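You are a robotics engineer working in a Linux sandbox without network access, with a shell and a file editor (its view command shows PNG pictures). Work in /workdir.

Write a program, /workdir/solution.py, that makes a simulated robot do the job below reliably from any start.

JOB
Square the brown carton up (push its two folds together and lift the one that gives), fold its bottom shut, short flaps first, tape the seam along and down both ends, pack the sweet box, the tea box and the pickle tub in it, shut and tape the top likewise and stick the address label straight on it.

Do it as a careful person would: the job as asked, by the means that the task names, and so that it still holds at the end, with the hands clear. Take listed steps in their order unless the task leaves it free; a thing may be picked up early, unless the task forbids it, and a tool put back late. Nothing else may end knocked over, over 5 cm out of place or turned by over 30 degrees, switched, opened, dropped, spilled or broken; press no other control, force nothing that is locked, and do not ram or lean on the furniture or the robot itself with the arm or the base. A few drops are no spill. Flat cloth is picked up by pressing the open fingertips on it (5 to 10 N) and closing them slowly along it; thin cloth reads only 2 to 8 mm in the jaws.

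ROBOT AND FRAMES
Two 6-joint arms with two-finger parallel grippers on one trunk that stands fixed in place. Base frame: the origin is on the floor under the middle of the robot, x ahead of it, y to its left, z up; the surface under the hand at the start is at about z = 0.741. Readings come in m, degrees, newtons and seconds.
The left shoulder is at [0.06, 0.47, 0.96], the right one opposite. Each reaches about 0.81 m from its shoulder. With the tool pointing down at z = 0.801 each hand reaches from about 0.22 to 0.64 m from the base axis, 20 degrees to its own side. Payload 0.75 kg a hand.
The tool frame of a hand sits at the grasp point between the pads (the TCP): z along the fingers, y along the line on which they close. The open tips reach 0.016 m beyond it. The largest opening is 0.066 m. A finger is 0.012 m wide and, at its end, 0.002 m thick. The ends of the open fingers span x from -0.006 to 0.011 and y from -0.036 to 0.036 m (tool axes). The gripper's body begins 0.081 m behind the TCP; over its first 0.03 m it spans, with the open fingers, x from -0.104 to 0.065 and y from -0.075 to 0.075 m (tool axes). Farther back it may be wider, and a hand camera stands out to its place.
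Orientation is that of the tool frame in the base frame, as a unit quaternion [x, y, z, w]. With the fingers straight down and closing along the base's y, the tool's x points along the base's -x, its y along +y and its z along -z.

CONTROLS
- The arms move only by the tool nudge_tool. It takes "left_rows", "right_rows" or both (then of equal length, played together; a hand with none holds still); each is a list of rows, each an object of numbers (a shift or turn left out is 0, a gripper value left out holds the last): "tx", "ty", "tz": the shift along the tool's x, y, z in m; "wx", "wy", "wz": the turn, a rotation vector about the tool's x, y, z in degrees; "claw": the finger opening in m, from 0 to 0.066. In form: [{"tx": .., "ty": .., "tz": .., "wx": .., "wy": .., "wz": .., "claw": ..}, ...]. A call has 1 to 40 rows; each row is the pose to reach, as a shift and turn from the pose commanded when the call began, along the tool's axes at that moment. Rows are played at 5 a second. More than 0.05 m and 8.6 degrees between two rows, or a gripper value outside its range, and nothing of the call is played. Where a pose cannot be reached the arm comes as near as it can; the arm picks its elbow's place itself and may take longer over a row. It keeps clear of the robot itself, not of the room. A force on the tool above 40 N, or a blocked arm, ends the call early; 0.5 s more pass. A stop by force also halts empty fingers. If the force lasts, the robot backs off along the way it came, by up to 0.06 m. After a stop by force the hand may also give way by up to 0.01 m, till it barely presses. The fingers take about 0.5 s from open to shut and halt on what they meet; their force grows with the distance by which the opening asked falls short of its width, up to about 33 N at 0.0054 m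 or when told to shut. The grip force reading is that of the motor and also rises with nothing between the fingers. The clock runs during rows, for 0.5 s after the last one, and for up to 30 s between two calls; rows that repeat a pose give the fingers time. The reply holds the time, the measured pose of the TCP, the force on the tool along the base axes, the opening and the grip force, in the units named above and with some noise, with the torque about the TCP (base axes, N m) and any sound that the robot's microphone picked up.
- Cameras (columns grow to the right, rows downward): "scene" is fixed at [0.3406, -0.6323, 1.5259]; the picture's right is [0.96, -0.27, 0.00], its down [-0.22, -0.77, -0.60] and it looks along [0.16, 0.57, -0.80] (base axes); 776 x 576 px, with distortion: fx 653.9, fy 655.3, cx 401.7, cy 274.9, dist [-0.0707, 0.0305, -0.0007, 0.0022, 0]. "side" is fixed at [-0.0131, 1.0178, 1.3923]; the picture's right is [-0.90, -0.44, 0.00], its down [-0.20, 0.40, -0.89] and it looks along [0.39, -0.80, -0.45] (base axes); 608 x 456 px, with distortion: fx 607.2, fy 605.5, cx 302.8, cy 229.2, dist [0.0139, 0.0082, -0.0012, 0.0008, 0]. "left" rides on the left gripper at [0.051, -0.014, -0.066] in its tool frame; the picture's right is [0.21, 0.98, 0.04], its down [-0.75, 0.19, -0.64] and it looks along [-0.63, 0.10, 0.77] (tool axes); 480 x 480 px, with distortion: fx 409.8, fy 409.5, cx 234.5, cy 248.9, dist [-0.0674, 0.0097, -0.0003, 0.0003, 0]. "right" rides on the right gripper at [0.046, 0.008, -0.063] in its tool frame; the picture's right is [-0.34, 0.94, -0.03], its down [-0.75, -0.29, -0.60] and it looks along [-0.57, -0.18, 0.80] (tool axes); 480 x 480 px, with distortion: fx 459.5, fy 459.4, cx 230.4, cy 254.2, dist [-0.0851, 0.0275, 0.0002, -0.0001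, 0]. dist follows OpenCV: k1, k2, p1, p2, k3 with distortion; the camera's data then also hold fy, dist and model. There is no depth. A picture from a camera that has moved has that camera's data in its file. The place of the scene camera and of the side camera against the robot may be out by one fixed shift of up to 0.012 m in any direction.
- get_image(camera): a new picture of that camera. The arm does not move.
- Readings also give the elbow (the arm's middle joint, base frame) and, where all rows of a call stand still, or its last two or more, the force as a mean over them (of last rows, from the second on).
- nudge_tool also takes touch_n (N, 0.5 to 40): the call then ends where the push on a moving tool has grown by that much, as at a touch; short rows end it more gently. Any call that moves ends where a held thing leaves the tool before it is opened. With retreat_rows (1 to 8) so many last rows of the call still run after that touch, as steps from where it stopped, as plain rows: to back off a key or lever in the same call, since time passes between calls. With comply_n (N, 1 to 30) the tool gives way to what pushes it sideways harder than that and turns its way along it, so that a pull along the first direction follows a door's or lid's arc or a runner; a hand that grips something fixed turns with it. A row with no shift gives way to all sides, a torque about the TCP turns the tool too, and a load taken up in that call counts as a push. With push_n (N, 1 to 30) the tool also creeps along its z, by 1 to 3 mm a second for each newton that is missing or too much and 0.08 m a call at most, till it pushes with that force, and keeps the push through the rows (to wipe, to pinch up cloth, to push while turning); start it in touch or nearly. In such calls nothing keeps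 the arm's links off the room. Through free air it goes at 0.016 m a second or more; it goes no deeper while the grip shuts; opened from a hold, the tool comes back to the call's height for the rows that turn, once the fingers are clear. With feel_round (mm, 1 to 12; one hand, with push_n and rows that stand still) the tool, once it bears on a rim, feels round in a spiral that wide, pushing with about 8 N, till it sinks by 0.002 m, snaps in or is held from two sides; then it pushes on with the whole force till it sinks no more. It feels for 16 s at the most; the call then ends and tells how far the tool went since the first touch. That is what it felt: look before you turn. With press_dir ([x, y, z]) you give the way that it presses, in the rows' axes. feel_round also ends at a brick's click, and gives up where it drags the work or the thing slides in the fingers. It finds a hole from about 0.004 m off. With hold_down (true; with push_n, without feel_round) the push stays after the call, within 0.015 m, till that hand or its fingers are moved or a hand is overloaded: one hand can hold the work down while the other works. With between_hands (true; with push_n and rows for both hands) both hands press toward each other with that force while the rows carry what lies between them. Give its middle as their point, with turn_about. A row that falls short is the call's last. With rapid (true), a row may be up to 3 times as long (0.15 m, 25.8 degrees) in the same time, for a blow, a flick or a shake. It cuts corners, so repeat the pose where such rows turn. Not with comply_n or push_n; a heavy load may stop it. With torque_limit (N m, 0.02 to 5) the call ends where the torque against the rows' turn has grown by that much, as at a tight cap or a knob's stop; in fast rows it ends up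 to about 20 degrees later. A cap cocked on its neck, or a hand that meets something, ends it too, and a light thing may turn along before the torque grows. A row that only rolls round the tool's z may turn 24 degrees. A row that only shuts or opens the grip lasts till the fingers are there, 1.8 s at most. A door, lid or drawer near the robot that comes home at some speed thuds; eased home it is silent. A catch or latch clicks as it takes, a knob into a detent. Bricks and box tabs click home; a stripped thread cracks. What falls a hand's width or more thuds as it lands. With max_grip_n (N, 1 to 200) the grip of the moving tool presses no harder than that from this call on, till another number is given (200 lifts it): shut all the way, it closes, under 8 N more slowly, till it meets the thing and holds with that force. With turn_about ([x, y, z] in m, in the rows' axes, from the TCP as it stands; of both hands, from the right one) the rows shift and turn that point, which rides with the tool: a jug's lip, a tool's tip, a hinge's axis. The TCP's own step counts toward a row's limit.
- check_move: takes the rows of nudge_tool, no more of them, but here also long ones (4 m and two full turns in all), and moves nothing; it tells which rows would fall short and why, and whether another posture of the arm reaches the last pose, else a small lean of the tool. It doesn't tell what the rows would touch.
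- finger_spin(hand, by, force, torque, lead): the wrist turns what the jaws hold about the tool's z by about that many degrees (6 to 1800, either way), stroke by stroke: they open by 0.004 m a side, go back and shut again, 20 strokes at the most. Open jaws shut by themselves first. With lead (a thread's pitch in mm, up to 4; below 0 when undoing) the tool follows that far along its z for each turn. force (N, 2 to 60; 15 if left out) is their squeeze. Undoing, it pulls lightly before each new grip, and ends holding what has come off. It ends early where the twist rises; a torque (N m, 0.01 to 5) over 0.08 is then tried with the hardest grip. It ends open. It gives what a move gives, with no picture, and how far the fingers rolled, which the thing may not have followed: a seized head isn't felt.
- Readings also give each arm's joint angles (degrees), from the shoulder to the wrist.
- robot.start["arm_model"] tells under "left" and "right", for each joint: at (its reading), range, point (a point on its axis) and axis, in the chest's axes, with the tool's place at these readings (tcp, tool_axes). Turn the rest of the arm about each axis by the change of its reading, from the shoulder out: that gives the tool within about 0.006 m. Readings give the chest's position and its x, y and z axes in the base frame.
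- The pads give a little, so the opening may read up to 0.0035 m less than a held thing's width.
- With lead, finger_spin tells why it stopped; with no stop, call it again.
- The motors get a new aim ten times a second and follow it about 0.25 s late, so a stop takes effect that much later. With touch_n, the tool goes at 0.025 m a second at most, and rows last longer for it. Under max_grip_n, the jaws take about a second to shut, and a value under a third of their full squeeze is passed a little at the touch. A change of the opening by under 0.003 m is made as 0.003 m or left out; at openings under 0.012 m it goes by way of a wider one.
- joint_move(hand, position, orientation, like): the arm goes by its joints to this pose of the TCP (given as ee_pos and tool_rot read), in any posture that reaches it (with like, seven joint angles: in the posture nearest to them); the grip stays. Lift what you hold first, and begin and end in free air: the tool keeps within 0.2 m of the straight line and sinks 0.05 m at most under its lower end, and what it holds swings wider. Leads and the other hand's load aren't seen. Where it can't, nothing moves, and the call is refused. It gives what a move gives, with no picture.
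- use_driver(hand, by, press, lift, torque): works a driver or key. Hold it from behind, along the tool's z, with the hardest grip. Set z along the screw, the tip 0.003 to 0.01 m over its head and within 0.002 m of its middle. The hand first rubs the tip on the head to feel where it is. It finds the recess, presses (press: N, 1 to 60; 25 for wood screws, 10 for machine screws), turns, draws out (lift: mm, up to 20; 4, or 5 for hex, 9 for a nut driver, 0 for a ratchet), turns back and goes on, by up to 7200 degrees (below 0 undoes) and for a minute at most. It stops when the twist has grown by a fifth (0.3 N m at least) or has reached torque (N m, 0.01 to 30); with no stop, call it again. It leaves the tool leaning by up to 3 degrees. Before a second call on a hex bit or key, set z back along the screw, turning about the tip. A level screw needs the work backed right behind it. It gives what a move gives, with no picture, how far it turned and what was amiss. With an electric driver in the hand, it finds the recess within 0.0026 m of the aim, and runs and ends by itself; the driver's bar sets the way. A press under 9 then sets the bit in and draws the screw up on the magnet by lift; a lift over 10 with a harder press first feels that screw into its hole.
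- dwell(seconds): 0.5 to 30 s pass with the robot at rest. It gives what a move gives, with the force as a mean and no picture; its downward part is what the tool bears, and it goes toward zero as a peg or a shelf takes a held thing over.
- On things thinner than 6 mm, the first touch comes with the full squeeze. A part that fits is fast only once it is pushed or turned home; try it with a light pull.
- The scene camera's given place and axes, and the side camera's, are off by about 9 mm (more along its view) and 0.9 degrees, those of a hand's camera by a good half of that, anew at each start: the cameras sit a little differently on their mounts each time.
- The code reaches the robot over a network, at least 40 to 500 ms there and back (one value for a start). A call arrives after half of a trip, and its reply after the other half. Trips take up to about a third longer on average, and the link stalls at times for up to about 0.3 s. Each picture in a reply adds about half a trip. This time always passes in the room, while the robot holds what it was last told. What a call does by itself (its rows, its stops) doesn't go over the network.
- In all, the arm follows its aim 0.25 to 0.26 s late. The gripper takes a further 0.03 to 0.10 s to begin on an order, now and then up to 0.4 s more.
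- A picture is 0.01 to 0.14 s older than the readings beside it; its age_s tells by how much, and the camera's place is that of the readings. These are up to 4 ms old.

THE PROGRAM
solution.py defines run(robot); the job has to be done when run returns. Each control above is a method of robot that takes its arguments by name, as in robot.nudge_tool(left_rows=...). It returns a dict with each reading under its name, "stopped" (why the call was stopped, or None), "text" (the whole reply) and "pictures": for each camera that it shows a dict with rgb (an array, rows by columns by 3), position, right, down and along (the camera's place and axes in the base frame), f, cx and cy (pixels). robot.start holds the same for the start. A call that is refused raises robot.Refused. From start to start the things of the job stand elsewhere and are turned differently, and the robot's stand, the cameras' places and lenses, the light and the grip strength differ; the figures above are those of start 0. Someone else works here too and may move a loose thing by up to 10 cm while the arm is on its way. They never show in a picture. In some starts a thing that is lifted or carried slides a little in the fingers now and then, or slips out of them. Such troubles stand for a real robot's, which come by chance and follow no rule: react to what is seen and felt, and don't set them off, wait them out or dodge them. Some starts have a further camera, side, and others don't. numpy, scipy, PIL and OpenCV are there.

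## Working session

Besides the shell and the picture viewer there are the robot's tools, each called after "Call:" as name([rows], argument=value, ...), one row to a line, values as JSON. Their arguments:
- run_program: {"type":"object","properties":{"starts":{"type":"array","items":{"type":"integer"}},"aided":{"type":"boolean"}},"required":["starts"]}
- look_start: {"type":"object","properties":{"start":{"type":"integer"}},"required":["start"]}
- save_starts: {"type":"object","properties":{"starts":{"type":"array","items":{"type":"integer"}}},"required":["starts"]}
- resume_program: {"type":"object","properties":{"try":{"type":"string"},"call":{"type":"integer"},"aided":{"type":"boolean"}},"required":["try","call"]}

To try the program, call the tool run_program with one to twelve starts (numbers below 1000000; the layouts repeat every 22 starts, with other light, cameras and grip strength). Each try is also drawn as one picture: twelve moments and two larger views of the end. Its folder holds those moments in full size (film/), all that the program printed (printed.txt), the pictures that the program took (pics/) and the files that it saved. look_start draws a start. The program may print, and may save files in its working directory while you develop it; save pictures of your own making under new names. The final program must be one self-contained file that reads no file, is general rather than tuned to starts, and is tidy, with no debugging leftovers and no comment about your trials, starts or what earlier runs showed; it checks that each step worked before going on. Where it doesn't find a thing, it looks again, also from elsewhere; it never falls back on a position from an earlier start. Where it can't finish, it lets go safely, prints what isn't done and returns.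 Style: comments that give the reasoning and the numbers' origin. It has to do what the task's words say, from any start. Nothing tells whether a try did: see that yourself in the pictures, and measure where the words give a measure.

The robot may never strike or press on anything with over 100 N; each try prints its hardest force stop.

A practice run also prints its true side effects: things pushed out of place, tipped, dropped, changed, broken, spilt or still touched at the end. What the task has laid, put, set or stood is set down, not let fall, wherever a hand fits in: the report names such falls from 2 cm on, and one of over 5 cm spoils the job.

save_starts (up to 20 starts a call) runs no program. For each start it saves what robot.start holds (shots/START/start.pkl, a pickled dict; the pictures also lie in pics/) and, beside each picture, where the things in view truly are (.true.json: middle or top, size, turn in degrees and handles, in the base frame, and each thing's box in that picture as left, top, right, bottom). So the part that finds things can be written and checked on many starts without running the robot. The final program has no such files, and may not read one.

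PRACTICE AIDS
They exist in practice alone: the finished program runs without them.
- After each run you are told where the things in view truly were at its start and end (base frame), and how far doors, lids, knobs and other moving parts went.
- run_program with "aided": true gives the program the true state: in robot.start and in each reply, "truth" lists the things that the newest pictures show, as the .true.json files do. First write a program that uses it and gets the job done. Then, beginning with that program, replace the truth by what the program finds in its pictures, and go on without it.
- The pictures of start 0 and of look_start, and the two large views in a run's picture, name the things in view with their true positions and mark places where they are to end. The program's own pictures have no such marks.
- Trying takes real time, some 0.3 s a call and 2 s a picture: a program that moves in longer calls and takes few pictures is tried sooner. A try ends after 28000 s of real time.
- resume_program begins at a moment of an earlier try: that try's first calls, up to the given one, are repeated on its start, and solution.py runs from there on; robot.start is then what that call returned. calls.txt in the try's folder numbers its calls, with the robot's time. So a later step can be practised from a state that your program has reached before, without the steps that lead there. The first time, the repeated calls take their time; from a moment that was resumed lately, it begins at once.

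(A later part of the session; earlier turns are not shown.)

```bash
cd /workdir && cat src/f_moves.py src/g_plan.py
```

```text
# ======================================================================== the moves

CARD = ('carton',)
FRONT_TIP, REAR_TIP = np.array([.010, 0, .0155]), np.array([-.001, 0, .0155])     # corners of the fingers' ends


def lifted(pose, height):
    return pose.shifted(UP * height)


def outer_tip(R, outward):
    """The end of that open finger which lies toward `outward`."""
    return TIP + EY * OPEN / 2 * np.sign(R[:, 1] @ outward)


# ------------------------------------------------------------------------ squaring up

FLAT_MIDDLE = Pose((WIDTH / 2, 0, -BOARD))


def sliding(flat, spot):
    """The flat carton's poses on its way to lie with its middle on the spot."""
    return [(flat.pose @ FLAT_MIDDLE).toward(spot, t) @ FLAT_MIDDLE.inv() for t in np.linspace(0, 1, 5)]


def lies_at(flat, spot):
    here = flat.pose @ FLAT_MIDDLE
    return norm(spot.p - here.p) < .015 and spot.angle_to(here) < 5


def dragging(flat, spot, hand):
    """Fingertips, pressed on both ends of the flat carton, take it along."""
    options = []
    for across, dip, roll in itertools.product((0, -.1, .1), (80, 70, 62, 55), (180, 90, -90)):
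        points = [pose @ [WIDTH / 2 - SIDE[hand] * .155, across, .005] for pose in sliding(flat, spot)]
        way = [with_tip(point, pointing(point - shoulder(hand), dip, roll)) for point in points]
        options.append((abs(across) * .05 - dip * 4e-4, [lifted(way[0], .035), *way, lifted(way[-1], .035)]))
    return Move(hand, 0., options, CARD, ['table'])


def stopping(flat):
    """The left fingertips stand on the table before the left fold; if the hand has to swerve, only one of them meets it."""
    along, options = unit(level(flat.pose.R[:, 0])), []
    for dip, swerve, (roll, tip) in itertools.product((68, 60, 54), (0, 25, -25), ((0, FRONT_TIP), (180, REAR_TIP))):
        R = pointing(rot(UP, swerve) @ along, dip, roll)
        stop = with_tip(flat.edge(0) - BOARD * along + .001 * UP, R, tip + (outer_tip(R, along) - TIP) * bool(swerve))
        options.append(((68 - dip) * 5e-4 + abs(swerve) * 4e-4, [lifted(stop, .04), stop]))
    return Move('left', OPEN, options, CARD, ['table'])


GIVING = ((2, 16), (8, 16), (16, 15), (26, 10), (38, 6), (50, 4), (60, 4))       # the corner, and the push on the fold there


def popping(flat):
    """The right fingertips push the right fold toward the left one and take it up in its arc."""
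    along = unit(level(flat.pose.R[:, 0]))
    folds = [flat.at(flat.pose, corner).edge(2) - BOARD * along for corner, _ in GIVING]
    options = []
    for dip, roll, tip in ((76, 0, FRONT_TIP), (68, 0, FRONT_TIP), (82, 0, FRONT_TIP), (73, 180, REAR_TIP), (62, 180, REAR_TIP)):
        way = [with_tip(fold, pointing(-along, dip, roll), tip) for fold in [folds[0] + .022 * along, *folds]]
        options.append((abs(dip - 76) * 4e-4 + roll * 2e-5, [lifted(way[0], .03), *way], tip))
    return Move('right', OPEN, options, CARD, ['table'])


OPENED = 18.            # the corner to which the opened tube springs back
OVERBENT = 168.         # aimed at this corner, the soft arms bend the tube to about 135 degrees; it springs back to 75


def bent(spot, corner):
    """The standing tube with that corner, its diagonal from fold to fold kept along the spot's x."""
    skew = azimuth([LENGTH + WIDTH * cosd(corner), WIDTH * sind(corner)])
    return standing(spot @ placed((np.interp(corner, [OPENED, 93], [.05, 0]), 0, .006), -skew), corner)


def holding_tube(spot, roll, slant):
    """The right hand's hold on the back bottom flap, in that flap's axes. It slants so as to reach farther."""
    flap = bent(spot, OPENED).flap(BACK, BOTTOM)
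    return flap.inv() @ Pose(flap @ [0, .063, 0], pointing(-flap.R[:, 2], 90, roll) @ rot(EY, -slant * np.sign(roll)))


def raising(lying, spot):
    """The right hand takes the upper bottom flap of the lying tube, stands the tube up and follows its bending."""
    options = []
    for roll, slant, dip in itertools.product((90, -90), (35, 50, 20, 0, 62), (35, 45, 55, 65)):
        hold = holding_tube(spot, roll, slant)
        ends = [bent(spot, corner).flap(BACK, BOTTOM) @ hold for corner in (OPENED, 55, 90, 120, 150, OVERBENT)]
        way = []
        if lying:
            # The gripper is too wide to come level to a flap so near the table.
            take = Pose(lying.flap(BACK, BOTTOM) @ [0, .063, -.003], pointing(lying.pose.R[:, 1], dip, roll) @ rot(EY, -slant * np.sign(roll)))
            shift = ends[0].p + .014 * UP - take.p
            way = [take.shifted(height * UP - .035 * lying.pose.R[:, 1]) for height in (.06, 0)] + [
                Pose(take.p + shift * [t, t, sind(90 * t)], take.toward(ends[0], t).R) for t in np.linspace(0, 1, 6)]
        options.append((abs(slant - 35) * 3e-4 + (dip - 35) * 8e-4, way + ends, hold))
    return Move('right', .04, options, CARD)


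def pushing_wall(tube, dip, roll, gap=0.):
    """Shut fingers on the left wall, near the left fold, pointing at the other fold but for 15 degrees."""
    return with_tip(tube.wall(LEFT) @ [.05, -.015, -BOARD - gap], pointing(rot(UP, -15) @ (tube.edge(2) - tube.edge(0)), dip, roll))


def bending(spot, corner=OPENED):
    options = []
    for dip, roll in itertools.product((14, 25), (0, 180)):
        way = [pushing_wall(bent(spot, c), dip, roll) for c in np.linspace(corner, OVERBENT, 6)]
        options.append((dip * 2e-4 + roll * 1e-5, [pushing_wall(bent(spot, corner), dip, roll, .045), *way], (dip, roll)))
    return Move('left', 0., options, CARD)


def carrying(carton, goal, hand, walls, lift):
    """A hand takes the open carton by the upright flap of one of these walls and sets it down as `goal`."""
    options = []
    for (k, wall), roll, slant in itertools.product(enumerate(walls), (90, -90), (0, 20, -20, 35, -35)):
        flap = carton.flap(wall, carton.upper)
        take = Pose(flap @ [0, .058, 0], pointing(flap.R[:, 2], 90, roll) @ rot(EY, slant))
        leave = goal.pose @ carton.pose.inv() @ take
        options.append((k * .004 + abs(slant) * 2e-4,
                        [lifted(take, .045), take, lifted(take, lift), lifted(leave, lift), leave, lifted(leave, .045)]))
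    return Move(hand, .03, options, CARD)


# ------------------------------------------------------------------------ folding flaps
# A flap is named by `side`, the unit vector from the lid's middle to its wall, in the lid's axes.

FOLD = np.arange(0, 91, 10.)
SPRING = 42.                # degrees by which a crease springs back


def is_short(side):
    return abs(side[0]) > .5


def on_flap(lid, side, angle, out, along=0.):
    """The point on the flap's outer face that lies `out` from its crease."""
    crease = side * (LENGTH + BOARD) / 2 - UP * BOARD + EY * along if is_short(side) else side * (WIDTH + BOARD) / 2 + EX * along
    return lid @ (crease + out * (cosd(angle) * UP - sind(angle) * side) + BOARD / 2 * (cosd(angle) * side + sind(angle) * UP))


def folding_force(lid, side, angle, out, rest=0.):
    """What bends the flap so far. A short crease gives at 0.3 to 0.4 N m: after 10 degrees when new, later once it has been bent."""
    torque = (.3 + .1 * abs(angle) / 90) * (1 if is_short(side) else LENGTH / WIDTH)
    share = np.clip((angle - rest) / (SPRING + 10 if abs(rest) > 15 else 10), -1, 1)
    return -torque * share / out * lid.R @ (cosd(angle) * side + sind(angle) * UP)


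def creasing(lid):
    """The left hand folds the near short flap of the tube that the right hand holds. Its two fingers square the tube."""
    options = []
    for dip, roll in itertools.product((32, 40), (0, 180)):
        way = [with_tip(on_flap(lid, -EX, f, np.interp(f, [0, 90], [.062, .052]), .01), pointing(lid.R[:, 0], dip, roll)) for f in FOLD]
        options.append((dip * 3e-4, [way[0].shifted(-.045 * lid.R[:, 0]), *way]))
    return Move('left', OPEN, options, CARD)


def near_short(lid):
    options = []
    for dip, swerve in itertools.product((35, 42), (0, -12)):
        way = [with_tip(on_flap(lid, -EX, f, .052, -.008), lid.R @ pointing(heading(swerve), dip, 180), FRONT_TIP - .002 * EX) for f in FOLD]
        options.append((dip * 4e-4 - swerve * 4e-4, [way[0].shifted(-.025 * lid.R[:, 0]), *way]))
    return Move('left', .03, options, CARD)


def far_short(lid):
    """One open finger draws the far short flap down; then each finger stands on one of the short flaps."""
    options = []
    for dip, swerve in itertools.product((76, 70, 64), (0, 10, -10)):
        R = lid.R @ pointing(heading(90 + swerve), dip)
        way = [with_tip(on_flap(lid, EX, f, np.interp(f, [0, 90], [.062, .069]), -.016 + (76 - dip) * .001), R, outer_tip(R, lid.R[:, 0]))
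               for f in FOLD[:-1]]
        span = with_tip(lid @ [0, -.016 + (76 - dip) * .0005, -BOARD / 2], R)
        options.append(((76 - dip) * 8e-4 + abs(swerve) * 4e-4, [way[0].shifted(lid.R @ [.02, 0, .04]), *way, span]))
    return Move('right', OPEN, options, CARD)


WRUNG = 28.                 # the angle to which a flap springs back from 57 degrees


def wringing(lid, rest):
    """The left jaws take the far long flap by its end and turn it inward. A push on the upright flap would slide the carton away."""
    crease, options = EY * (WIDTH + BOARD) / 2, []
    for dip, roll in itertools.product((25, 32, 18), (180, 0)):
        upright = with_tip(crease + [-.065, 0, .035], pointing(EX, dip, roll))
        way = [lid @ upright.turned(EX, f, crease) for f in (*np.linspace(rest, 57, 8), WRUNG)]
        options.append((abs(dip - 25) * 4e-4 - roll * 2e-5, [way[0].back(.06), *way, way[-1].back(.06)]))
    return Move('left', .036, options, CARD)


def long_fold(rest):
    """Angles and distances from the crease at which to push a long flap. While it leans outward, only its edge can be reached."""
    angles = np.linspace(rest, 90, 12)
    return list(zip(angles, np.interp(angles, [-25, 0, 40, 90], [.07, .06, .06, .054])))


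def far_long(lid):
    options = []
    for dip, swerve in itertools.product((58, 52), (0, -10)):
        way = [with_tip(on_flap(lid, EY, f, out, -.075), lid.R @ pointing(heading(swerve - 20 * cosd(f)), dip - 12 * cosd(f), 180), FRONT_TIP)
               for f, out in long_fold(WRUNG)]
        options.append(((58 - dip) * 1e-3 - swerve * 6e-4, [way[0].shifted(.022 * lid.R[:, 1]), *way]))
    return Move('left', 0., options, CARD)


def near_long(lid, rest):
    options = []
    for along, dip, swerve, roll in itertools.product((-.04, -.02, 0), (62, 52), (0, 15), (0, 180)):
        way = [with_tip(on_flap(lid, -EY, f, max(out, .06), along) - lid.R[:, 1] * np.interp(f, [-45, 0], [.006, 0]),
                        lid.R @ pointing(heading(90 + swerve), np.interp(f, [-45, 0, 90], [35, dip - 10, dip]), roll)) for f, out in long_fold(rest)]
        options.append((along * .2 - dip * 2e-4 + swerve * 2e-4, [way[0].shifted(-.022 * lid.R[:, 1]), *way]))
    return Move('right', 0., options, CARD)


SPLAY = np.arange(20, -81, -10.)


def splayed(spot):
    carton = standing(spot, upper=TOP)
    carton.flaps.update({(FRONT, TOP): -45., (BACK, TOP): -45.})
    return carton


def splaying(lid, hand):
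    """Shut fingers hook a long flap outward."""
    side, options = EY * SIDE[hand], []
    for swerve, dip, roll in itertools.product((0, 20, 40, -20), (68, 58), (0, 180)):
        R = lid.R @ pointing(rot(UP, swerve * SIDE[hand]) @ -side, dip, roll)
        way = [with_tip(on_flap(lid, side, f, .058) - .006 * lid.R @ (cosd(f) * side + sind(f) * UP), R) for f in SPLAY]
        options.append((abs(swerve) * 1e-4 + roll * 1e-5 - dip * 5e-4, [lifted(way[0], .05), *way]))
    return Move(hand, 0., options, CARD)


def pressing_lid(lid, hand, x, y, opening, dips):
    """Both fingertips on the shut lid, from the hand's own side."""
    presses = [(abs(swerve) * 1e-4 + roll * 2e-5 + k * .003,
                with_tip(lid @ [x, y, BOARD / 2], lid.R @ pointing(heading(SIDE[hand] * (swerve - 90)), dip, roll)))
               for swerve in (0, 20, 40, -20) for roll in (0, 180) for k, dip in enumerate(dips)]
    return Move(hand, opening, [(cost, [lifted(press, .035), press]) for cost, press in presses], CARD)


# ------------------------------------------------------------------------ taping

# In the gun's axes: the middle of its roller, and the hand's hold. The hand slants so far along the
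# handle that this rests against it before the gun's half kilogram has turned it by 2 degrees between the pads.
ROLLER, ROLLER_RADIUS = np.array([.140, -.049, .029]), .012
GUN_HOLD = Pose((-.036, -.017, .020), pointing(EX, 42))
HANDLE = .022                       # its width in the jaws
WALL, ROOF = END + ROLLER_RADIUS, BOARD / 2 + ROLLER_RADIUS     # the roller's middle when it runs on an end wall, and on the lid
TAIL = .048                         # the leaflet shows the tape about 5 cm down the ends


def taking_gun(pose):
    hold = pose @ GUN_HOLD
    return Move('right', .04, [(0, [lifted(hold.back(.07), .05), hold.back(.04), hold, lifted(hold.back(.03), .04)])], ['tape gun'], ['table'], least=.002)


def shifting_gun(pose, goal):
    """The hand takes the handle from above and slides the gun over the table."""
    options = []
    for dip, roll, x, askew in itertools.product((80, 70, 95, 110, 50), (180, 0), (-.085, -.06), (0, 20, -20)):
        way = [pose.toward(goal, t) @ Pose((x, -.017, .031), pointing(heading(askew * (t == 0)), dip, roll)) for t in (0, .5, 1)]
        if dip > 60 or not roll:
            options.append((abs(dip - 80) * 2e-4 + x * .1 + abs(askew) * 5e-4, [lifted(way[0], .06), *way, lifted(way[-1], .05)]))
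    return Move('right', .048, options, ['tape gun'], ['table'])


def rolling(lid, x, z, slope):
    """The hand's pose with the roller at (x, z) over the seam. At slope 0 the gun points along the seam, at 90 down."""
    R = axes_zx(-lid.R[:, 1], lid.R @ [cosd(slope), 0, -sind(slope)])
    # As the push on the far wall builds up, the soft wrist swings the roller 6 mm to the left.
    return Pose(lid @ [x, np.interp(x, [END, WALL], [0, -.006]), z] - R @ ROLLER, R) @ GUN_HOLD


def taping(lid, gun):
    """`far` and `near` are the gun's slopes low on the end walls. On the near one, the blade cuts from about 30 degrees on."""
    options = [((108 - far) * 4e-4 + near * 1.5e-3, [rolling(lid, *at) for at in (
        (WALL + .02, -TAIL - .006, far), (WALL, -TAIL, far), (WALL, 0, far), (WALL, ROOF + .012, 90), (END, ROOF, 85), (.04, ROOF, 85),
        (-.078, ROOF, 60), (-END, ROOF, 38), (-WALL, 0, near - 5), (-WALL, -.038, near), (-WALL, -.038, 55), (-WALL - .03, -.035, 55))], far, near)
        for far in (108, 100, 94) for near in (19, 22, 25)]
    return Move('right', .022, options, CARD, load=gun.boxes(GUN_HOLD.inv()))


def steadying(lid):
    return pressing_lid(lid, 'left', 0, .055, .05, (52, 45))


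# ------------------------------------------------------------------------ turning over

def turning(start, goal, hand):
    """The hands squeeze the long walls, lift the carton, roll it over and set it down.

    The shut left fingers are only a pivot. The open right ones turn the carton, and they
    hold it by friction only while they stand nearly square to the wall.
    """
    below, above = start.lid.shifted(-UP * (CREASE[FRONT] + .01)), goal.lid.shifted(-UP * (CREASE[FRONT] - .01))
    high = below.toward(above, .5)
    high = lifted(high, below.p[2] + .085 - high.p[2])
    stages = ([(below, 0, 10), (lifted(below, .03), 0, 4)] + [(high, roll, 0) for roll in range(0, 181, 15)]
              + [(lifted(above, .05), 180, 0), (lifted(above, .012), 180, 8), (lifted(above, -.002), 180, 10)])
    if hand == 'left':
        manners = [((swerve + dip) * 5e-4, [pointing(heading(swerve - 90), dip, 180)] * len(stages)) for swerve in (18, 30, 42) for dip in (18, 28)]
    else:
        manners = [(abs(first) * 2e-4, [rot(EX, -dip) @ rot(EY, first + way_round * roll) @ pointing(EY, 0) for _, roll, dip in stages])
                   for way_round in (1, -1) for first in (0, 20, -20)]
    options = []
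    for cost, turns in manners:
        way = [with_tip(axle @ (EY * SIDE[hand] * (WIDTH / 2 + BOARD + .001)), axle.R @ R) for (axle, _, _), R in zip(stages, turns)]
        options.append((cost, [way[0].back(.025), *way, way[-1].back(.025)], [-SIDE[hand] * axle.R[:, 1] for axle, _, _ in stages]))
    return Move(hand, 0. if hand == 'left' else OPEN, options, CARD)


# ------------------------------------------------------------------------ goods and label

GENTLE = 10.                            # N: holds the goods, and light cartons bear it
TAKING_DIPS = (75, 62, 50, 40)          # the flatter the hand, the farther it reaches
LEANS = (0, 10, -10, 18, -18)


def good_hold(good, dip):
    """The hand's hold in the axes of a packet or tub: across its width, the camera toward the arm."""
    return with_tip(UP * (good.size[2] - .019) + EX * .012 * cosd(dip), pointing(EX, dip, 180))


def alike(good, pose):
    """All poses in which the thing looks as it does in this one."""
    return [pose @ placed((0, 0, 0), turn) for turn in np.arange(0, 360, good.period)]


def taking(good, pose, hand, dip, leans=(0,)):
    """The hand comes from a little way back, where its camera sees the whole thing. It may lean away from a neighbour."""
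    options = []
    for same, lean in itertools.product(alike(good, pose), leans):
        hold = same @ good_hold(good, dip).turned(EX, lean, UP * (good.size[2] - .019))
        options.append((abs(lean) * .002, [lifted(hold, .07).shifted(-.04 * (sind(dip) + cosd(dip)) * same.R[:, 0]), lifted(hold, .035), hold]))
    return Move(hand, OPEN, options, [good.name], ['table'], least=0.)


def packing(lid, good, place, dips=(78, 72, 66)):
    """Place -1 and 1 are the carton's ends, 0 its middle. The goods go along the right wall, which leaves room for the camera.

    The gripper is nearly as wide as the carton is long, so it leans to set a packet down at an end, on its inner edge first.
    """
    options = []
    for dip, play, lean in itertools.product(dips, (.007, .016, .028), (20, 24) if place else (0,)):
        floor = lid @ [place * (.038 + good.size[1] / 2), (good.size[0] - WIDTH) / 2 + play, BOARD * (.5 + abs(place)) - 2 * CREASE[FRONT]]
        low = (placed(floor, azimuth(-lid.R[:, 1])) @ good_hold(good, dip)).turned(lid.R[:, 1], -place * lean, floor - lid.R[:, 0] * place * good.size[1] / 2)
        over = low.shifted(lid.R @ [-place * .012, .006, .06])
        options.append((lean * 2e-4 - dip * 2e-4, [over.shifted(lid.R @ [-place * .02, .02, .13]), over, low], dip))
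    return Move('left', good.size[1], options, [good.name], ['table'], least=0.)


PINCH = .016            # how far the fingers reach over the label's free end
LABEL_SIDE = .03        # the leaflet shows it beside the seam, lengthwise


def label_axes(pitch, swerve, roll):
    """Tool axes, in the label's, with the jaws' faces parallel to its width."""
    return rot(EY, pitch) @ pointing(heading(swerve), 0, roll)


def laying_label(lid, swerve, roll):
    """The label's far end touches down first; the hand then swings down about it."""
    options = [(abs(pitch - 30) * 4e-4, [lid @ with_tip(np.array([.057 - .096 * cosd(up), LABEL_SIDE, .004 + .096 * sind(up) + over]), label_axes(pitch, swerve, roll))
                                         for up, over in ((43, .04), (43, 0), (33, 0), (23, 0), (13, 0), (3, 0))]) for pitch in (30, 36)]
    return Move('left', 0., options, touches=CARD)


def taking_label(label, lid, can):
    """The jaws close on the label's free end, from above and below, and peel it off backward and upward.

    They come to it askew if need be, but only in a manner in which they `can` lay it on the lid.
    """
    options = []
    manners = [manner for manner in itertools.product(range(-60, 61, 15), (90, -90)) if can(laying_label(lid, *manner))]
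    for pitch, (swerve, roll) in itertools.product((15, 25, 33), manners):
        pinch = label.pose @ with_tip(np.array([PINCH - label.size[0] / 2, 0, label.size[2]]), label_axes(pitch, swerve, roll))
        out = -label.pose.R[:, 0]
        options.append((pitch * 3e-4 + abs(swerve) * 4e-4, [pinch.shifted(.025 * out), pinch, pinch.shifted(.03 * out + .04 * UP)], swerve, roll))
    return Move('left', .024, options, touches=[label.name], least=.006)


# ======================================================================== where to work

class Plan:
    """The spots on the table at which the stages of the job are within reach and have room.

    The goods do not count as obstacles: those that are in the way are put aside.
    """

    def __init__(self, bench):
        self.bench, self.body = bench, bench.body
        self.loose = [*CARD, *(good.name for good in bench.goods)]
        self.swept = []             # boxes that the hands and the carton will pass through

    def spots(self, x, y, yaw, spans=(.12, .2, 30)):
        """Spots round the given one, the nearest first; a turn of 7.5 degrees counts as 2 cm."""
        steps = np.array([.02, .02, 7.5])
        grid = itertools.product(*(range(-n, n + 1) for n in np.round(spans / steps).astype(int)))
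        return [placed((x + dx, y + dy, self.bench.height), yaw + turn) for dx, dy, turn in sorted(grid, key=norm) * steps]

    def stands_free(self, boxes, overhang, gap):
        points = np.concatenate([box.skin(.04) for box in boxes])
        return ((self.bench.table.inv() @ points)[:, 0].min() > -overhang
                and self.body.solids(without=['table', *self.loose]).distance(points).min() > gap)

    def trial(self, cartons, moves, overhang, gap):
        """What is swept if the carton takes these shapes and the hands make these moves; None where they cannot."""
        swept = [box for carton in cartons for box in carton.boxes()]
        if not self.stands_free(swept, overhang, gap):
            return None
        self.body.things['carton'] = swept
        try:
            paths = [(move, self.body.choose(move, self.loose[1:], alone=True, enough=.006)[0]) for move in moves]
        except Failed:
            return None
        return lambda: swept + [box for move, path in paths for q in path for box in
                                arm_boxes(move.hand, q, move.opening) + [b.moved(chain(move.hand, q)[0]) for b in move.load]]

    def find(self, what, spots, cartons, moves, overhang, gap=.012):
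        """Among the first spots that will do, the one from which the carton may stray farthest."""
        def forgives(spot, play):
            slips = [placed((x * play, y * play, 0), 0) @ spot @ placed((0, 0, 0), 300 * x * y * play) for x in (1, -1) for y in (1, -1)]
            return not play or all(self.trial(cartons(spot), moves(slip), overhang, gap) for slip in slips)

        best, plays = None, [0, .005, .01, .014]
        for spot in itertools.islice(filter(lambda spot: self.trial(cartons(spot), moves(spot), overhang, gap), spots), 30):
            while plays and forgives(spot, plays[0]):
                best, plays = spot, plays[1:]
            if not plays:
                break
        if best is None:
            raise Failed(f'there is no room on the table to {what}')
        self.count = 4 - len(plays)
        self.swept += self.trial(cartons(best), moves(best), overhang, gap)()
        return best

    def shutting(self, lid, rest):
        yield far_short(lid)
        yield steadying(lid)
        yield taping(lid, self.bench.gun)
        yield from (near_short(lid), wringing(lid, rest), far_long(lid), near_long(lid, rest))

    def squaring(self, spot):
        yield creasing(bent(spot, 90).lid)
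        yield from (raising(None, spot), bending(spot), carrying(bent(spot, 90), standing(self.bottom), 'right', (FRONT, BACK), .014))

    def opening(self, spot):
        flat = self.bench.carton
        lying = flat.at(spot @ FLAT_MIDDLE.inv())
        yield from (popping(lying), stopping(lying), raising(flat.at(lying.pose, 20), self.bend))
        yield from (dragging(flat, spot, hand) for hand in SIDE if not lies_at(flat, spot))

    def finishing(self, spot):
        carton = standing(spot, upper=TOP)
        yield carrying(carton, carton, 'left', (LEFT,), 0)
        yield from self.shutting(carton.lid, -45)
        carton.flaps = dict.fromkeys(carton.flaps, 90.)
        self.body.things['carton'] = carton.boxes()
        yield taking_label(self.bench.label, carton.lid, lambda move: self.body.can(move, self.loose[1:]))

    def filling(self, spot):
        carton = standing(spot, upper=TOP)
        yield from (packing(carton.lid, good, place) for good, place in zip(self.bench.goods, (1, -1, 0)))
        yield from (splaying(carton.lid, hand) for hand in SIDE)
        yield from (turning(standing(self.bottom), carton, hand) for hand in SIDE)
        yield carrying(carton, standing(self.top, upper=TOP), 'left', (LEFT,), 0)

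    def make(self):
        """The searches start where both arms reach best, with the seam pointing at the left shoulder."""
        bench, flat = self.bench, self.bench.carton
        x = max(.4, (bench.table @ [0, -bench.table.p[1], 0])[0] + .14)
        self.bottom = self.find('shut the bottom', self.spots(x, -.06, -25), lambda s: [standing(s)], lambda s: self.shutting(standing(s).lid, 0), .02)
        for near in (0, .08):
            # Nearer to the right shoulder the hand can hold the tube more steeply, which helps where the trunk is in its way.
            self.bend = self.find('square the carton', self.spots(x - near, -.06 - near, -65),
                                  lambda s: [bent(s, c) for c in (33, 90, 135)], self.squaring, .02)
            with suppress(() if near else Failed):
                self.flat = self.find('open the carton', [flat.pose @ FLAT_MIDDLE] + self.spots(x + .04, -.16, -72),
                                      lambda s: [flat.at(pose) for pose in sliding(flat, s)[2:]], self.opening, .07, .002)
                break
        self.top = self.find('shut the top', self.spots(x, -.04, -25), lambda s: [standing(s, upper=TOP)], self.finishing, .02)
        self.fill = self.find('fill the carton', self.spots(*self.top.p[:2], azimuth(self.top.R[:, 0])), lambda s: [splayed(s)], self.filling, .035, .008)
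        bench.enter_carton(flat)
        self.keep_out = Solids([b for b in self.swept if b.pose.p[2] - np.abs(b.pose.R[2]) @ b.half < bench.height + .07])
```

```bash
cd /workdir && cat src/e_find.py
```

```text
# ======================================================================== finding the things

TABLE = .741                    # the table's height as the task gives it, until it has been measured
FLAT = Carton(Pose(UP * BOARD))
FLAT_TOP = FLAT.boxes(without=[FRONT, RIGHT, *itertools.product((FRONT, RIGHT), (BOTTOM, TOP))])

# How far the robot's readings are expected to be out, in the order of Arm.errors, and the scene camera's.
ARM_DOUBT = np.concatenate([np.radians([.6, .6, .6, 3, 3, 3]), [.003] * 3, np.radians([.5] * 3), [.005] * 3, np.radians([.4] * 3)])
SCENE_DOUBT = np.concatenate([[.01] * 3, np.radians([1] * 3)])
# Swerve, dip and roll of the views that calibrate an arm. They differ widely, so that each joint's error shows.
SURVEY = ((-25, 60, 40), (30, 42, 100), (0, 80, 160), (-45, 38, 200), (30, 50, 260), (-30, 60, 330))


def flat_top(x):
    """The upper layer of the flat carton; x is its place and turn, then its height and two tilts."""
    x = np.concatenate([x, [TABLE, 0, 0][len(x) - 3:]])
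    pose = Pose((x[0], x[1], x[3]), rot(UP, x[2]) @ from_vec(np.radians([x[4], x[5], 0])))
    return [b.moved(pose) for b in FLAT_TOP]


def flat_in_view(view, guess, counts):
    """Where the flat carton seems to lie to a camera that is not calibrated, and its edges there; or None."""
    spans = (.032, .032, 8)
    x = [*scan([view], flat_top, around(guess, spans, counts), spans), TABLE]
    x = search([view], flat_top, x, (.012, .012, 2, .024), 9)[0]
    x, share, edges = polish([view], flat_top, [*x, 0, 0], (.03, .03, 6, .03, 6, 6), reaches=(12, 8, 5, 3, 2))
    return (x[:3], edges[0]) if share > .45 else None


def calibrate(body, views, guess):
    """Fit the errors of both arms and of the cameras, so that all views show the same flat carton.

    Gives the carton's place and the views that agree with it, or None if too few do.
    """
    sightings = [s for view in views if view.arm and (s := flat_in_view(view, guess, (3, 3, 2)))]
    if len(sightings) < 6:
        return None
    needed = .7 * len(sightings)
    first = np.append(np.median([x for x, _ in sightings], axis=0), TABLE)
    # From afar a crease passes for an edge, so the scene camera searches less than a flap's length round.
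    sightings += [s for view in views if not view.arm and (s := flat_in_view(view, first[:3], (1, 1, 1)))]
    doubt = np.concatenate([ARM_DOUBT, ARM_DOUBT, SCENE_DOUBT, [.1, .1, 20, .01]])
    edges = [e for _, e in sightings]

    def shape(z):
        body.left.errors, body.right.errors, body.scene_errors, change = np.split(z * doubt, [18, 36, 42])
        for view in views:
            view.place()
        return flat_top(first + change)

    def misses(z):
        plates = shape(z)
        return np.concatenate([e.misses(plates) for e in edges] + [1.5 * z])

    z = np.zeros(len(doubt))
    for scale, reach in ((20, 0), (3, 0), (1, 6), (1, 3), (.7, 2)):
        z = np.clip(least_squares(misses, z, loss='soft_l1', f_scale=scale, max_nfev=6).x, -4, 4)
        if reach:
            plates = shape(z)
            edges = [Edges(view, plates, reach).match() for view in views]
    good = [e.view for e in edges if e.share(plates) > .45 and (e.view.arm or np.abs(z[36:42]).max() < 3.5)]
    counts = [sum(view.arm is arm for view in good) for arm in body.arms]
    return (first + (z * doubt)[42:], good) if min(counts) >= 3 and sum(counts) > needed else None


class Bench:
    """What is known of the table and of the things on it."""

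    def __init__(self, body):
        self.body, self.sight, self.height = body, Sight(body), TABLE
        # The usual sizes; the true ones are measured.
        self.goods = [Packet('sweet box', 'pink', (.1, .055, .036)), Packet('tea box', 'green', (.081, .05, .04)),
                      Tub('pickle tub', 'yellow', (.056, .056, .043))]
        self.label = Label('address label', 'white', (.114, .076, .075))
        self.gun = Gun('tape gun', 'red', (.07, .06, .055))

    def enter(self, thing, pose):
        thing.pose = pose
        self.body.things[thing.name] = thing.boxes()

    def enter_carton(self, carton):
        self.carton = carton
        self.body.things['carton'] = carton.boxes()
        return carton

    def patches(self, thing, views, bar):
        """(view, outline, middle, area) of the patches that may belong to the thing."""
        top = self.height + thing.size[2]
        taken = self.body.solids(without=[name for name in self.body.things if name == thing.name or name not in ('leaflet', 'counter', 'tape gun')])
        return [(view, *patch) for view in views for patch in self.sight.patches(view, thing.colour, bar, top)
                if .15 < patch[2] / thing.area < 4.5 and taken.distance(np.array([[*patch[1], top]]))[0] > .005]

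    def fit(self, thing, patches, guess, doubt):
        """The pose near the guess (x, y, yaw) that explains the patches there, on how many whole outlines it rests, and a score."""
        def corners(x):
            return placed((x[0], x[1], self.height), x[2]) @ thing.corners(x[3:])

        radius = np.linalg.norm(thing.corners(thing.size)[:, :2], axis=1).max() + .01
        near = [patch for patch in patches if norm(patch[2] - guess[:2]) < radius]
        sightings = [(view, np.concatenate([patch[1] for patch in group])) for view, group in itertools.groupby(near, lambda patch: patch[0])]
        blinds = [b for name, boxes in self.body.things.items() if name not in (thing.name, 'table', 'counter') for b in boxes]
        while sightings:
            x, misses, seen = fit_outline(sightings, corners, thing.faint, [*guess, *thing.size], [*doubt, *[thing.size_doubt] * 3], blinds)
            if misses.max() < thing.roughness:
                return placed((x[0], x[1], self.height), x[2]), seen.sum(), seen @ (thing.roughness - misses + .0005)
            del sightings[misses.argmax()]
        return None, 0., 0.

    def spot(self, thing, views, bar=0):
        """Find the thing anywhere in the views and note its place; False if they do not show it well."""
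        patches = self.patches(thing, views, bar)

        def support(middle):
            return sum(max([min(area / thing.area, 1) for v, _, m, area in patches if v is view and norm(m - middle) < .04] + [0])
                       for view in views)

        fits, tried = [], []
        for middle in sorted((patch[2] for patch in patches), key=support, reverse=True):
            if len(tried) < 4 and all(norm(middle - m) > .04 for m in tried):
                tried.append(middle)
                fits += [self.fit(thing, patches, [*middle, yaw], (.1, .1, 200)) for yaw in np.arange(-60, min(thing.period - 60, 90), 60)]
        fits = [(score, pose) for pose, seen, score in fits if seen > .7]
        if fits:
            pose = max(fits, key=lambda fit: fit[0])[1]
            self.enter(thing, placed(pose.p, wrap(azimuth(pose.R[:, 0]), thing.period)))
        return bool(fits) or not bar and self.spot(thing, views, 1)

    def confirm(self, thing, view):
        """Whether a close view shows the thing about where it is thought to be. Its place is refined by that."""
        for bar in (0, 1):
            pose, seen, _ = self.fit(thing, self.patches(thing, [view], bar), [*thing.pose.p[:2], azimuth(thing.pose.R[:, 0])], (.01, .01, 5))
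            if seen > .05:
                self.enter(thing, pose)
                return True
        return False

    def seek(self, thing, arm, views=()):
        """Look for the thing where it was last, then from higher up and all over the table."""
        if views and self.spot(thing, views):
            return
        views = []
        looks = [(arm, thing.pose @ thing.middle, *way) for way in ((.33, 0, 65), (.42, 25, 55))] if thing.pose else []
        for hand in (arm, self.body.other(arm)):
            looks += [(hand, np.array([x, y * SIDE[hand.hand], self.height]), .45, swerve, 60)
                      for x, y, swerve in ((.42, .2, -20), (.55, .1, 20), (.35, .05, 0), (.5, .4, 0), (.4, .6, 0))]
        for look in looks:
            with suppress(NoRoom):
                views = [self.sight.look(*look), *views[:1]]
                if self.spot(thing, views + self.sight.overview()):
                    return
        raise Failed(f'the {thing.name} is nowhere to be seen')

    def track(self, views, shift=.015, corners=None, flaps=None):
        """Fit the carton's place to the views; also its corner, within (least, most), and some flaps, each near one of its given angles."""
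        last, flaps = self.carton, flaps or {}
        unsure = [4 + list(last.flaps).index(key) for key in flaps]
        sure = [k for k in range(12) if k not in unsure]

        def carton_at(x):
            carton = last.at(last.pose, x[3])
            carton.pose = carton.pose.shifted(level(last.middle - carton.middle)).turned(UP, x[2], last.middle).shifted([x[0], x[1], x[4]])
            carton.flaps.update(zip(flaps, x[5:]))
            return carton

        def shape(x):
            return carton_at(x).boxes()

        def best(seeds, spans, count, only):
            return max((search(views, shape, x, spans, count, only=only) for x in seeds), key=lambda found: found[1])[0]

        low, high = corners or (last.corner, last.corner)
        x = np.array([0, 0, 0, (low + high) / 2, 0, *(angles[0] for angles in flaps.values())])
        spans = np.array([.016, .016, 7, min(8, (high - low) / 2), 0] + [0] * len(flaps))
        n = int(np.ceil(shift / .016))
        x = best(around(x, spans, [n, n, min(n, 3), int((high - low) / 16.1) + 1] + [1] * (len(x) - 4)), spans, 7, sure)
        x = best([x], .35 * spans, 7, sure)
        for k, angles in enumerate(flaps.values()):
            swing = np.eye(len(x))[5 + k]
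            x = best([x + swing * (angle - angles[0]) for angle in angles], 9 * swing, 11, [unsure[k]])
        x, share, _ = polish(views, shape, x, [*spans[:4], .002] + [5] * len(flaps), reaches=(5, 3, 2))
        self.share = share
        return self.enter_carton(carton_at(x)) if share > .33 else None

    def watch(self, arms, shift=.015, corners=None, flaps=None):
        """Find the carton with the scene camera and those of the given arms; failing that, from other sides and farther round."""
        for distance, swerve, dip in ((.36, 0, 55), (.42, 30, 50), (.5, -20, 60)):
            views = []
            for arm in arms:
                with suppress(NoRoom):
                    views.append(self.sight.look(arm, self.carton.middle + .02 * UP, distance, swerve, dip))
            if self.track(views + self.sight.overview(), shift, corners, flaps):
                return self.carton
            shift = min(4 * shift, .11)
        raise Failed('the carton is not to be seen as it should be')

    def taped(self):
        """Whether no bare spot is to be seen along the seam or down its ends. Tape is much yellower than the card beside it."""
        lid, views = self.carton.lid, []
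        for arm, end, swerve in ((self.body.left, -1, 15), (self.body.right, 1, -55)):
            with suppress(NoRoom):
                views.append(self.sight.look(arm, lid @ [end * .08, 0, -.01], .3, swerve, 42))
        faces = [(UP, block(np.linspace(-.09, .09, 13), (0,), (BOARD / 2 + .001,)))]
        faces += [(end * EX, block((end * (END + .001),), (0,), (-.013, -.02, -.027, -.034))) for end in (-1, 1)]
        for normal, spots in faces:
            rows, seen = [lid @ (spots + EY * y) for y in (0, -.05, .05)], [np.full(len(spots), np.nan)]
            for view in views:
                if unit(view.pose.p - rows[0].mean(0)) @ lid.R @ normal > .2:
                    on, *beside = (np.where(view.sees(row), view.tones_at(view.pixels(row))[:, 1:].sum(1), np.nan) for row in rows)
                    seen.append(on - np.fmin(*beside))
            self.contrast = getattr(self, 'contrast', []) + [seen[1:]]
            # Bare card varies by up to 0.05; tape gives 0.6, and still 0.15 where it shines.
            if (np.fmax.reduce(seen) < .09).any():
                return False
        return True

    def find_flat(self):
        """A first, rough sight of the flat carton."""
        middle = np.array([.43, -.16, TABLE])
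        for arm, distance in ((None, 0), (self.body.right, .55), (self.body.left, .55), (self.body.right, .45)):
            with suppress(NoRoom):
                view = self.sight.look(arm, middle - .06 * EY, distance, 0, 70) if arm else self.sight.picture()
                if sighting := flat_in_view(view, [*middle[:2], -90], (6, 7, 5)):
                    return sighting[0]
        raise Failed('the carton is nowhere to be seen')

    def survey(self):
        """Look at the flat carton from many sides, calibrate the robot on it, and find everything else."""
        body, sight = self.body, self.sight
        # Until the things are known, the hands keep above the low ones and before the leaflet.
        body.things = {'table': [Box(Pose(), (.15, 1.2), (-1, 1), (.6, .84))], 'leaflet': [Box(Pose(), (.5, 1.2), (-1, .1), (.6, 1.02))]}
        for attempt in range(3):
            overviews, guess, views = [sight.picture()], self.find_flat(), []
            middle = placed((*guess[:2], TABLE), guess[2]) @ [WIDTH / 2, 0, 0]
            body.things['leaflet'] = [Box(Pose(), (middle[0] + .17, 1.2), (-1, .1), (.6, 1.02))]
            for arm, targets in ((body.left, [(.42, .3, TABLE)]), (body.right, [middle - .33 * EY])):
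                with suppress(NoRoom):
                    overviews += [sight.look(arm, np.array(target), .5, 0, 75) for target in targets]
            for arm in (body.right, body.left):
                overviews.append(sight.picture())
                for swerve, dip, roll in SURVEY[::1 if arm.q[5] > 0 else -1]:
                    with suppress(NoRoom):
                        views.append(sight.look(arm, middle, .38 + .03 * attempt, swerve, dip, roll))
                with suppress(NoRoom):
                    overviews.append(sight.look(arm, middle + [.03, .3 * SIDE[arm.hand], 0], .48, 0, 62))
            views += [view for view in overviews if not view.arm] + [sight.picture()]
            if calibrated := calibrate(body, views, guess):
                return self.find_things(*calibrated, overviews)
        raise Failed('the pictures of the flat carton do not agree')

    def find_things(self, x, good, overviews):
        body, sight = self.body, self.sight
        for arm in body.arms:
            arm.take_stock()
        views = list(dict.fromkeys(good + [view for view in overviews if any(view.arm is other.arm for other in good)]))
        for view in views:
            view.place()
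        self.height = x[3]
        self.enter_carton(Carton(placed((x[0], x[1], x[3] + BOARD), x[2])))
        self.find_furniture(views, x)
        sight.learn_colours(views, np.concatenate([b.pose @ (block((-.6, 0, .6), (-.6, 0, .6), (1,)) * b.half) for b in flat_top(x)]),
                            self.table @ block(np.arange(.02, .45, .013), np.arange(-.5, -.02, .03), (0,)))
        self.seek(self.gun, body.right, views)
        for thing in (self.label, *self.goods):
            self.seek(thing, body.left, views)
        self.find_room(views)

    def find_room(self, views):
        """Note the places where goods can wait: on the table, and on the counter beside it where that is seen to be bare."""
        cell, shape, views = .01, (50, 42), [view for view in views if view.arm]
        for target, roll in (((.22, .12, 0), 180), ((.1, .25, 0), 110), ((.28, .28, 0), 250)):
            with suppress(NoRoom):
                views.append(self.sight.look(self.body.left, self.table @ target, .45, 0, 75, roll))
        corner = self.table @ Pose((0, .025, 0))
        grid = corner @ (block(*map(range, shape), (0,)) * cell)
        seen, bare = np.zeros((2, *shape), np.uint8)
        for view in views:
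            light = np.where(view.sees(grid, margin=0), view.tones_at(view.pixels(grid))[:, 0], 0).reshape(shape).astype(np.float32)
            least, most = (limit(light, np.ones((3, 3))) for limit in (cv2.erode, cv2.dilate))
            seen |= least > 0
            bare |= (least > 4.1) & (most - least < .15)
        clutter = cv2.connectedComponentsWithStats(seen & ~bare)[2][1:, :4] * cell
        self.body.things['counter'] = [Box(corner, (x, x + deep), (y, y + wide), (0, .05)) for y, x, wide, deep in clutter]
        self.places = np.concatenate([self.table @ block(np.arange(.05, .4, .025), np.arange(-.5, -.05, .025), (0,)),
                                      grid[cv2.erode(bare, np.ones((13, 13)), borderValue=0).ravel() > 0][::5]])

    def find_furniture(self, views, flat):
        """The table's near and left edges, and the leaflet that stands behind the carton."""
        def find(shape, guess, counts, looks):
            spans = (.03, .03, 5, 0)
            x = scan(views, shape, around([*guess, self.height], spans, (*counts, 1)), spans, looks)
            return polish(views, shape, x, spans, looks)[0]

        x = find(table_top, (.26, .37, 0), (5, 7, 3), warm)
        self.table = placed((x[0], x[1], self.height), x[2])
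        self.body.things['table'] = [Box(Pose(), (.1, 1.3), (-1.2, 1), (.6, self.height))]
        # Things lie on the counter to the left, too.
        self.body.things['counter'] = [Box(self.table, (0, .7), (-.01, .5), (0, .055))]
        x = find(leaflet_sheet, (flat[0] + .25, flat[1] - .09, 0), (5, 8, 5), pale)
        foot = placed((x[0], x[1], self.height), x[2])
        self.body.things['leaflet'] = [Box(foot @ Pose(R=rot(EY, -62)), (0, .3), (-.212, .212), (-.16, .002))]
```

```bash
cd /workdir && cat src/c_things.py
```

```text
# ======================================================================== the things

# The carton is a stock size: inside length and width, board, flap length, gap beside a flap.
LENGTH, WIDTH, BOARD, FLAP, SLOT = .21, .15, .004, .075, .0035
FRONT, RIGHT, BACK, LEFT = range(4)
BOTTOM, TOP = -1, 1
SPAN = (LENGTH, WIDTH, LENGTH, WIDTH)
CREASE = (.0505, .0465, .0505, .0465)       # from mid-height; the short flaps fold under the long ones
END = LENGTH / 2 + BOARD                    # outside of an end wall, from the middle
LID = CREASE[FRONT] + BOARD / 2             # outside of the shut top or bottom


class Carton:
    """The carton's shape. Its pose is in the middle of the front wall's inside, the wall that
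    lies on the table at first: x to the right, y to the carton's top, z into the carton."""

    def __init__(self, pose, corner=2.):
        self.pose, self.corner = pose, corner           # corner: 2 degrees when flat, 90 when square
        self.flaps = {(k, end): 0. for k in range(4) for end in (BOTTOM, TOP)}

    def edge(self, k):
        """The middle of the crease at which wall k begins."""
        side = WIDTH * np.array([cosd(self.corner), 0, sind(self.corner)])
        return self.pose @ (EX * LENGTH * (.5 if k % 4 in (1, 2) else -.5) + side * (k % 4 > 1))

    @property
    def middle(self):
        return (self.edge(0) + self.edge(2)) / 2

    def wall(self, k):
        """x along the wall, y to the top, z inward."""
        a, b, y = self.edge(k), self.edge(k + 1), self.pose.R[:, 1]
        x = unit(b - a)
        z = np.cross(x, y)
        return Pose((a + b) / 2 - z * BOARD / 2, np.column_stack([x, y, z]))

    def flap(self, k, end, angle=None):
        """x along the crease, y from there along the flap, z to its inner side."""
        angle = self.flaps[k, end] if angle is None else angle
        return self.wall(k) @ Pose((0, end * CREASE[k], 0), np.diag([end, end, 1.]) @ rot(EX, angle))

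    def wall_box(self, k):
        return Box(self.wall(k), (-SPAN[k] / 2, SPAN[k] / 2), (-CREASE[k], CREASE[k]), (-BOARD / 2, BOARD / 2))

    def flap_box(self, k, end, angle=None):
        return Box(self.flap(k, end, angle), (SLOT - SPAN[k] / 2, SPAN[k] / 2 - SLOT), (0, FLAP), (-BOARD / 2, BOARD / 2))

    def boxes(self, without=()):
        return ([self.wall_box(k) for k in range(4) if k not in without]
                + [self.flap_box(*key) for key in self.flaps if key not in without])

    def at(self, pose, corner=None):
        moved = Carton(pose, corner or self.corner)
        moved.flaps = dict(self.flaps)
        return moved

    @property
    def upper(self):
        return TOP if self.pose.R[2, 1] > 0 else BOTTOM

    def facing(self, direction):
        """The upper flap on that side."""
        return min(range(4), key=lambda k: self.wall(k).R[:, 2] @ direction), self.upper

    @property
    def lid(self):
        """In the middle between the upper creases, x along the seam and away from the left arm."""
        return placed(self.middle + UP * CREASE[FRONT], wrap(azimuth(self.pose.R[:, 0]) + 60, 180) - 60)


def standing(spot, corner=90., upper=BOTTOM):
    """The carton on its open top flaps or on its shut bottom, with its middle over the spot and its seam along the spot's x."""
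    along = spot.R[:, 0]
    carton = Carton(Pose(R=np.column_stack([along, upper * UP, np.cross(along, upper * UP)])), corner)
    carton.pose = carton.pose.shifted(spot.p + UP * (LID if upper == TOP else CREASE[FRONT] + FLAP) - carton.middle)
    if upper == TOP:
        carton.flaps.update({(k, BOTTOM): 90. for k in range(4)})
    return carton


def block(x, y, z):
    return np.array(list(itertools.product(x, y, z)))


def disc(centre, radius):
    return np.array([centre + radius * heading(a) for a in range(0, 360, 12)])


def drum(pose, radius, z):
    """A cylinder as four boxes."""
    return [Box(pose @ placed((0, 0, 0), a), (-.96 * radius, .96 * radius), (-.38 * radius, .38 * radius), z) for a in (0, 45, 90, 135)]


class Thing:
    """A loose thing, known by its colour. Its pose lies on the table under its middle."""

    period = 360.               # the turn after which it looks the same
    size_doubt = .003           # how far its size may be from the usual one
    roughness = .0028           # and its outline from the simple shape
    faint = 0                   # so many of its corners may not show in its colour

    def __init__(self, name, colour, size):
        self.name, self.colour, self.size, self.pose = name, colour, np.array(size), None
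        corners = self.corners(self.size)
        self.area, self.middle = size[0] * size[1], (corners.min(0) + corners.max(0)) / 2

    def boxes(self, pose=None):
        x, y, z = self.size
        return [Box(pose or self.pose, (-x / 2, x / 2), (-y / 2, y / 2), (0, z))]


class Packet(Thing):
    period = 180.

    def corners(self, size):
        return block((-.5, .5), (-.5, .5), (0, 1)) * size


class Tub(Thing):
    period, faint = 30., 30

    def corners(self, size):
        return np.concatenate([disc(UP * size[2] * h, size[0] * r) for h, r in ((0, .45), (.75, .5), (1, .5))])

    def boxes(self, pose=None):
        return drum(pose or self.pose, self.size[0] / 2, (0, self.size[2]))


class Label(Thing):
    """The label on its feeder; x points from its free end to the feeder's back."""

    period, size_doubt = 180., .0003

    def corners(self, size):
        return block((-.5, .5), (-.5, .5), (1,)) * size

    def boxes(self, pose=None):
        return [Box(pose or self.pose, (-.035, .087), (-.061, .061), (0, self.size[2])),
                Box(pose or self.pose, (-.057, 0), (-.038, .038), self.size[2] + np.array([-.002, 0]))]


class Gun(Thing):
    """The tape gun, lying on its side; x runs from the handle to the nose. Its red parts are the hub and the handle."""

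    roughness = .0036

    def corners(self, size):
        return np.concatenate([disc(np.array([.037, .0095, .056]), .037), block((-.153, -.03), (-.026, -.008), (.016, .043))])

    def boxes(self, pose=None):
        pose = pose or self.pose
        return [Box(pose, (-.153, -.02), (-.027, -.007), (.012, .046)), Box(pose, (.09, .153), (-.062, .02), (0, .058)),
                *drum(pose @ Pose((.037, .0095, 0)), .055, (0, .055))]


def leaflet_sheet(x):
    """An A3 sheet that leans back, given by the middle and the heading of its lower edge, and the table's height."""
    return [Box(Pose((x[0], x[1], x[3]), rot(UP, x[2]) @ rot(EY, -62)), (0, .297), (-.21, .21), (0, .001))]


def table_top(x):
    """Given by its near left corner, the heading of its left edge and its height."""
    return [Box(placed((x[0], x[1], x[3]), x[2]), (0, .6), (-1.15, 0), (-.001, 0))]
```

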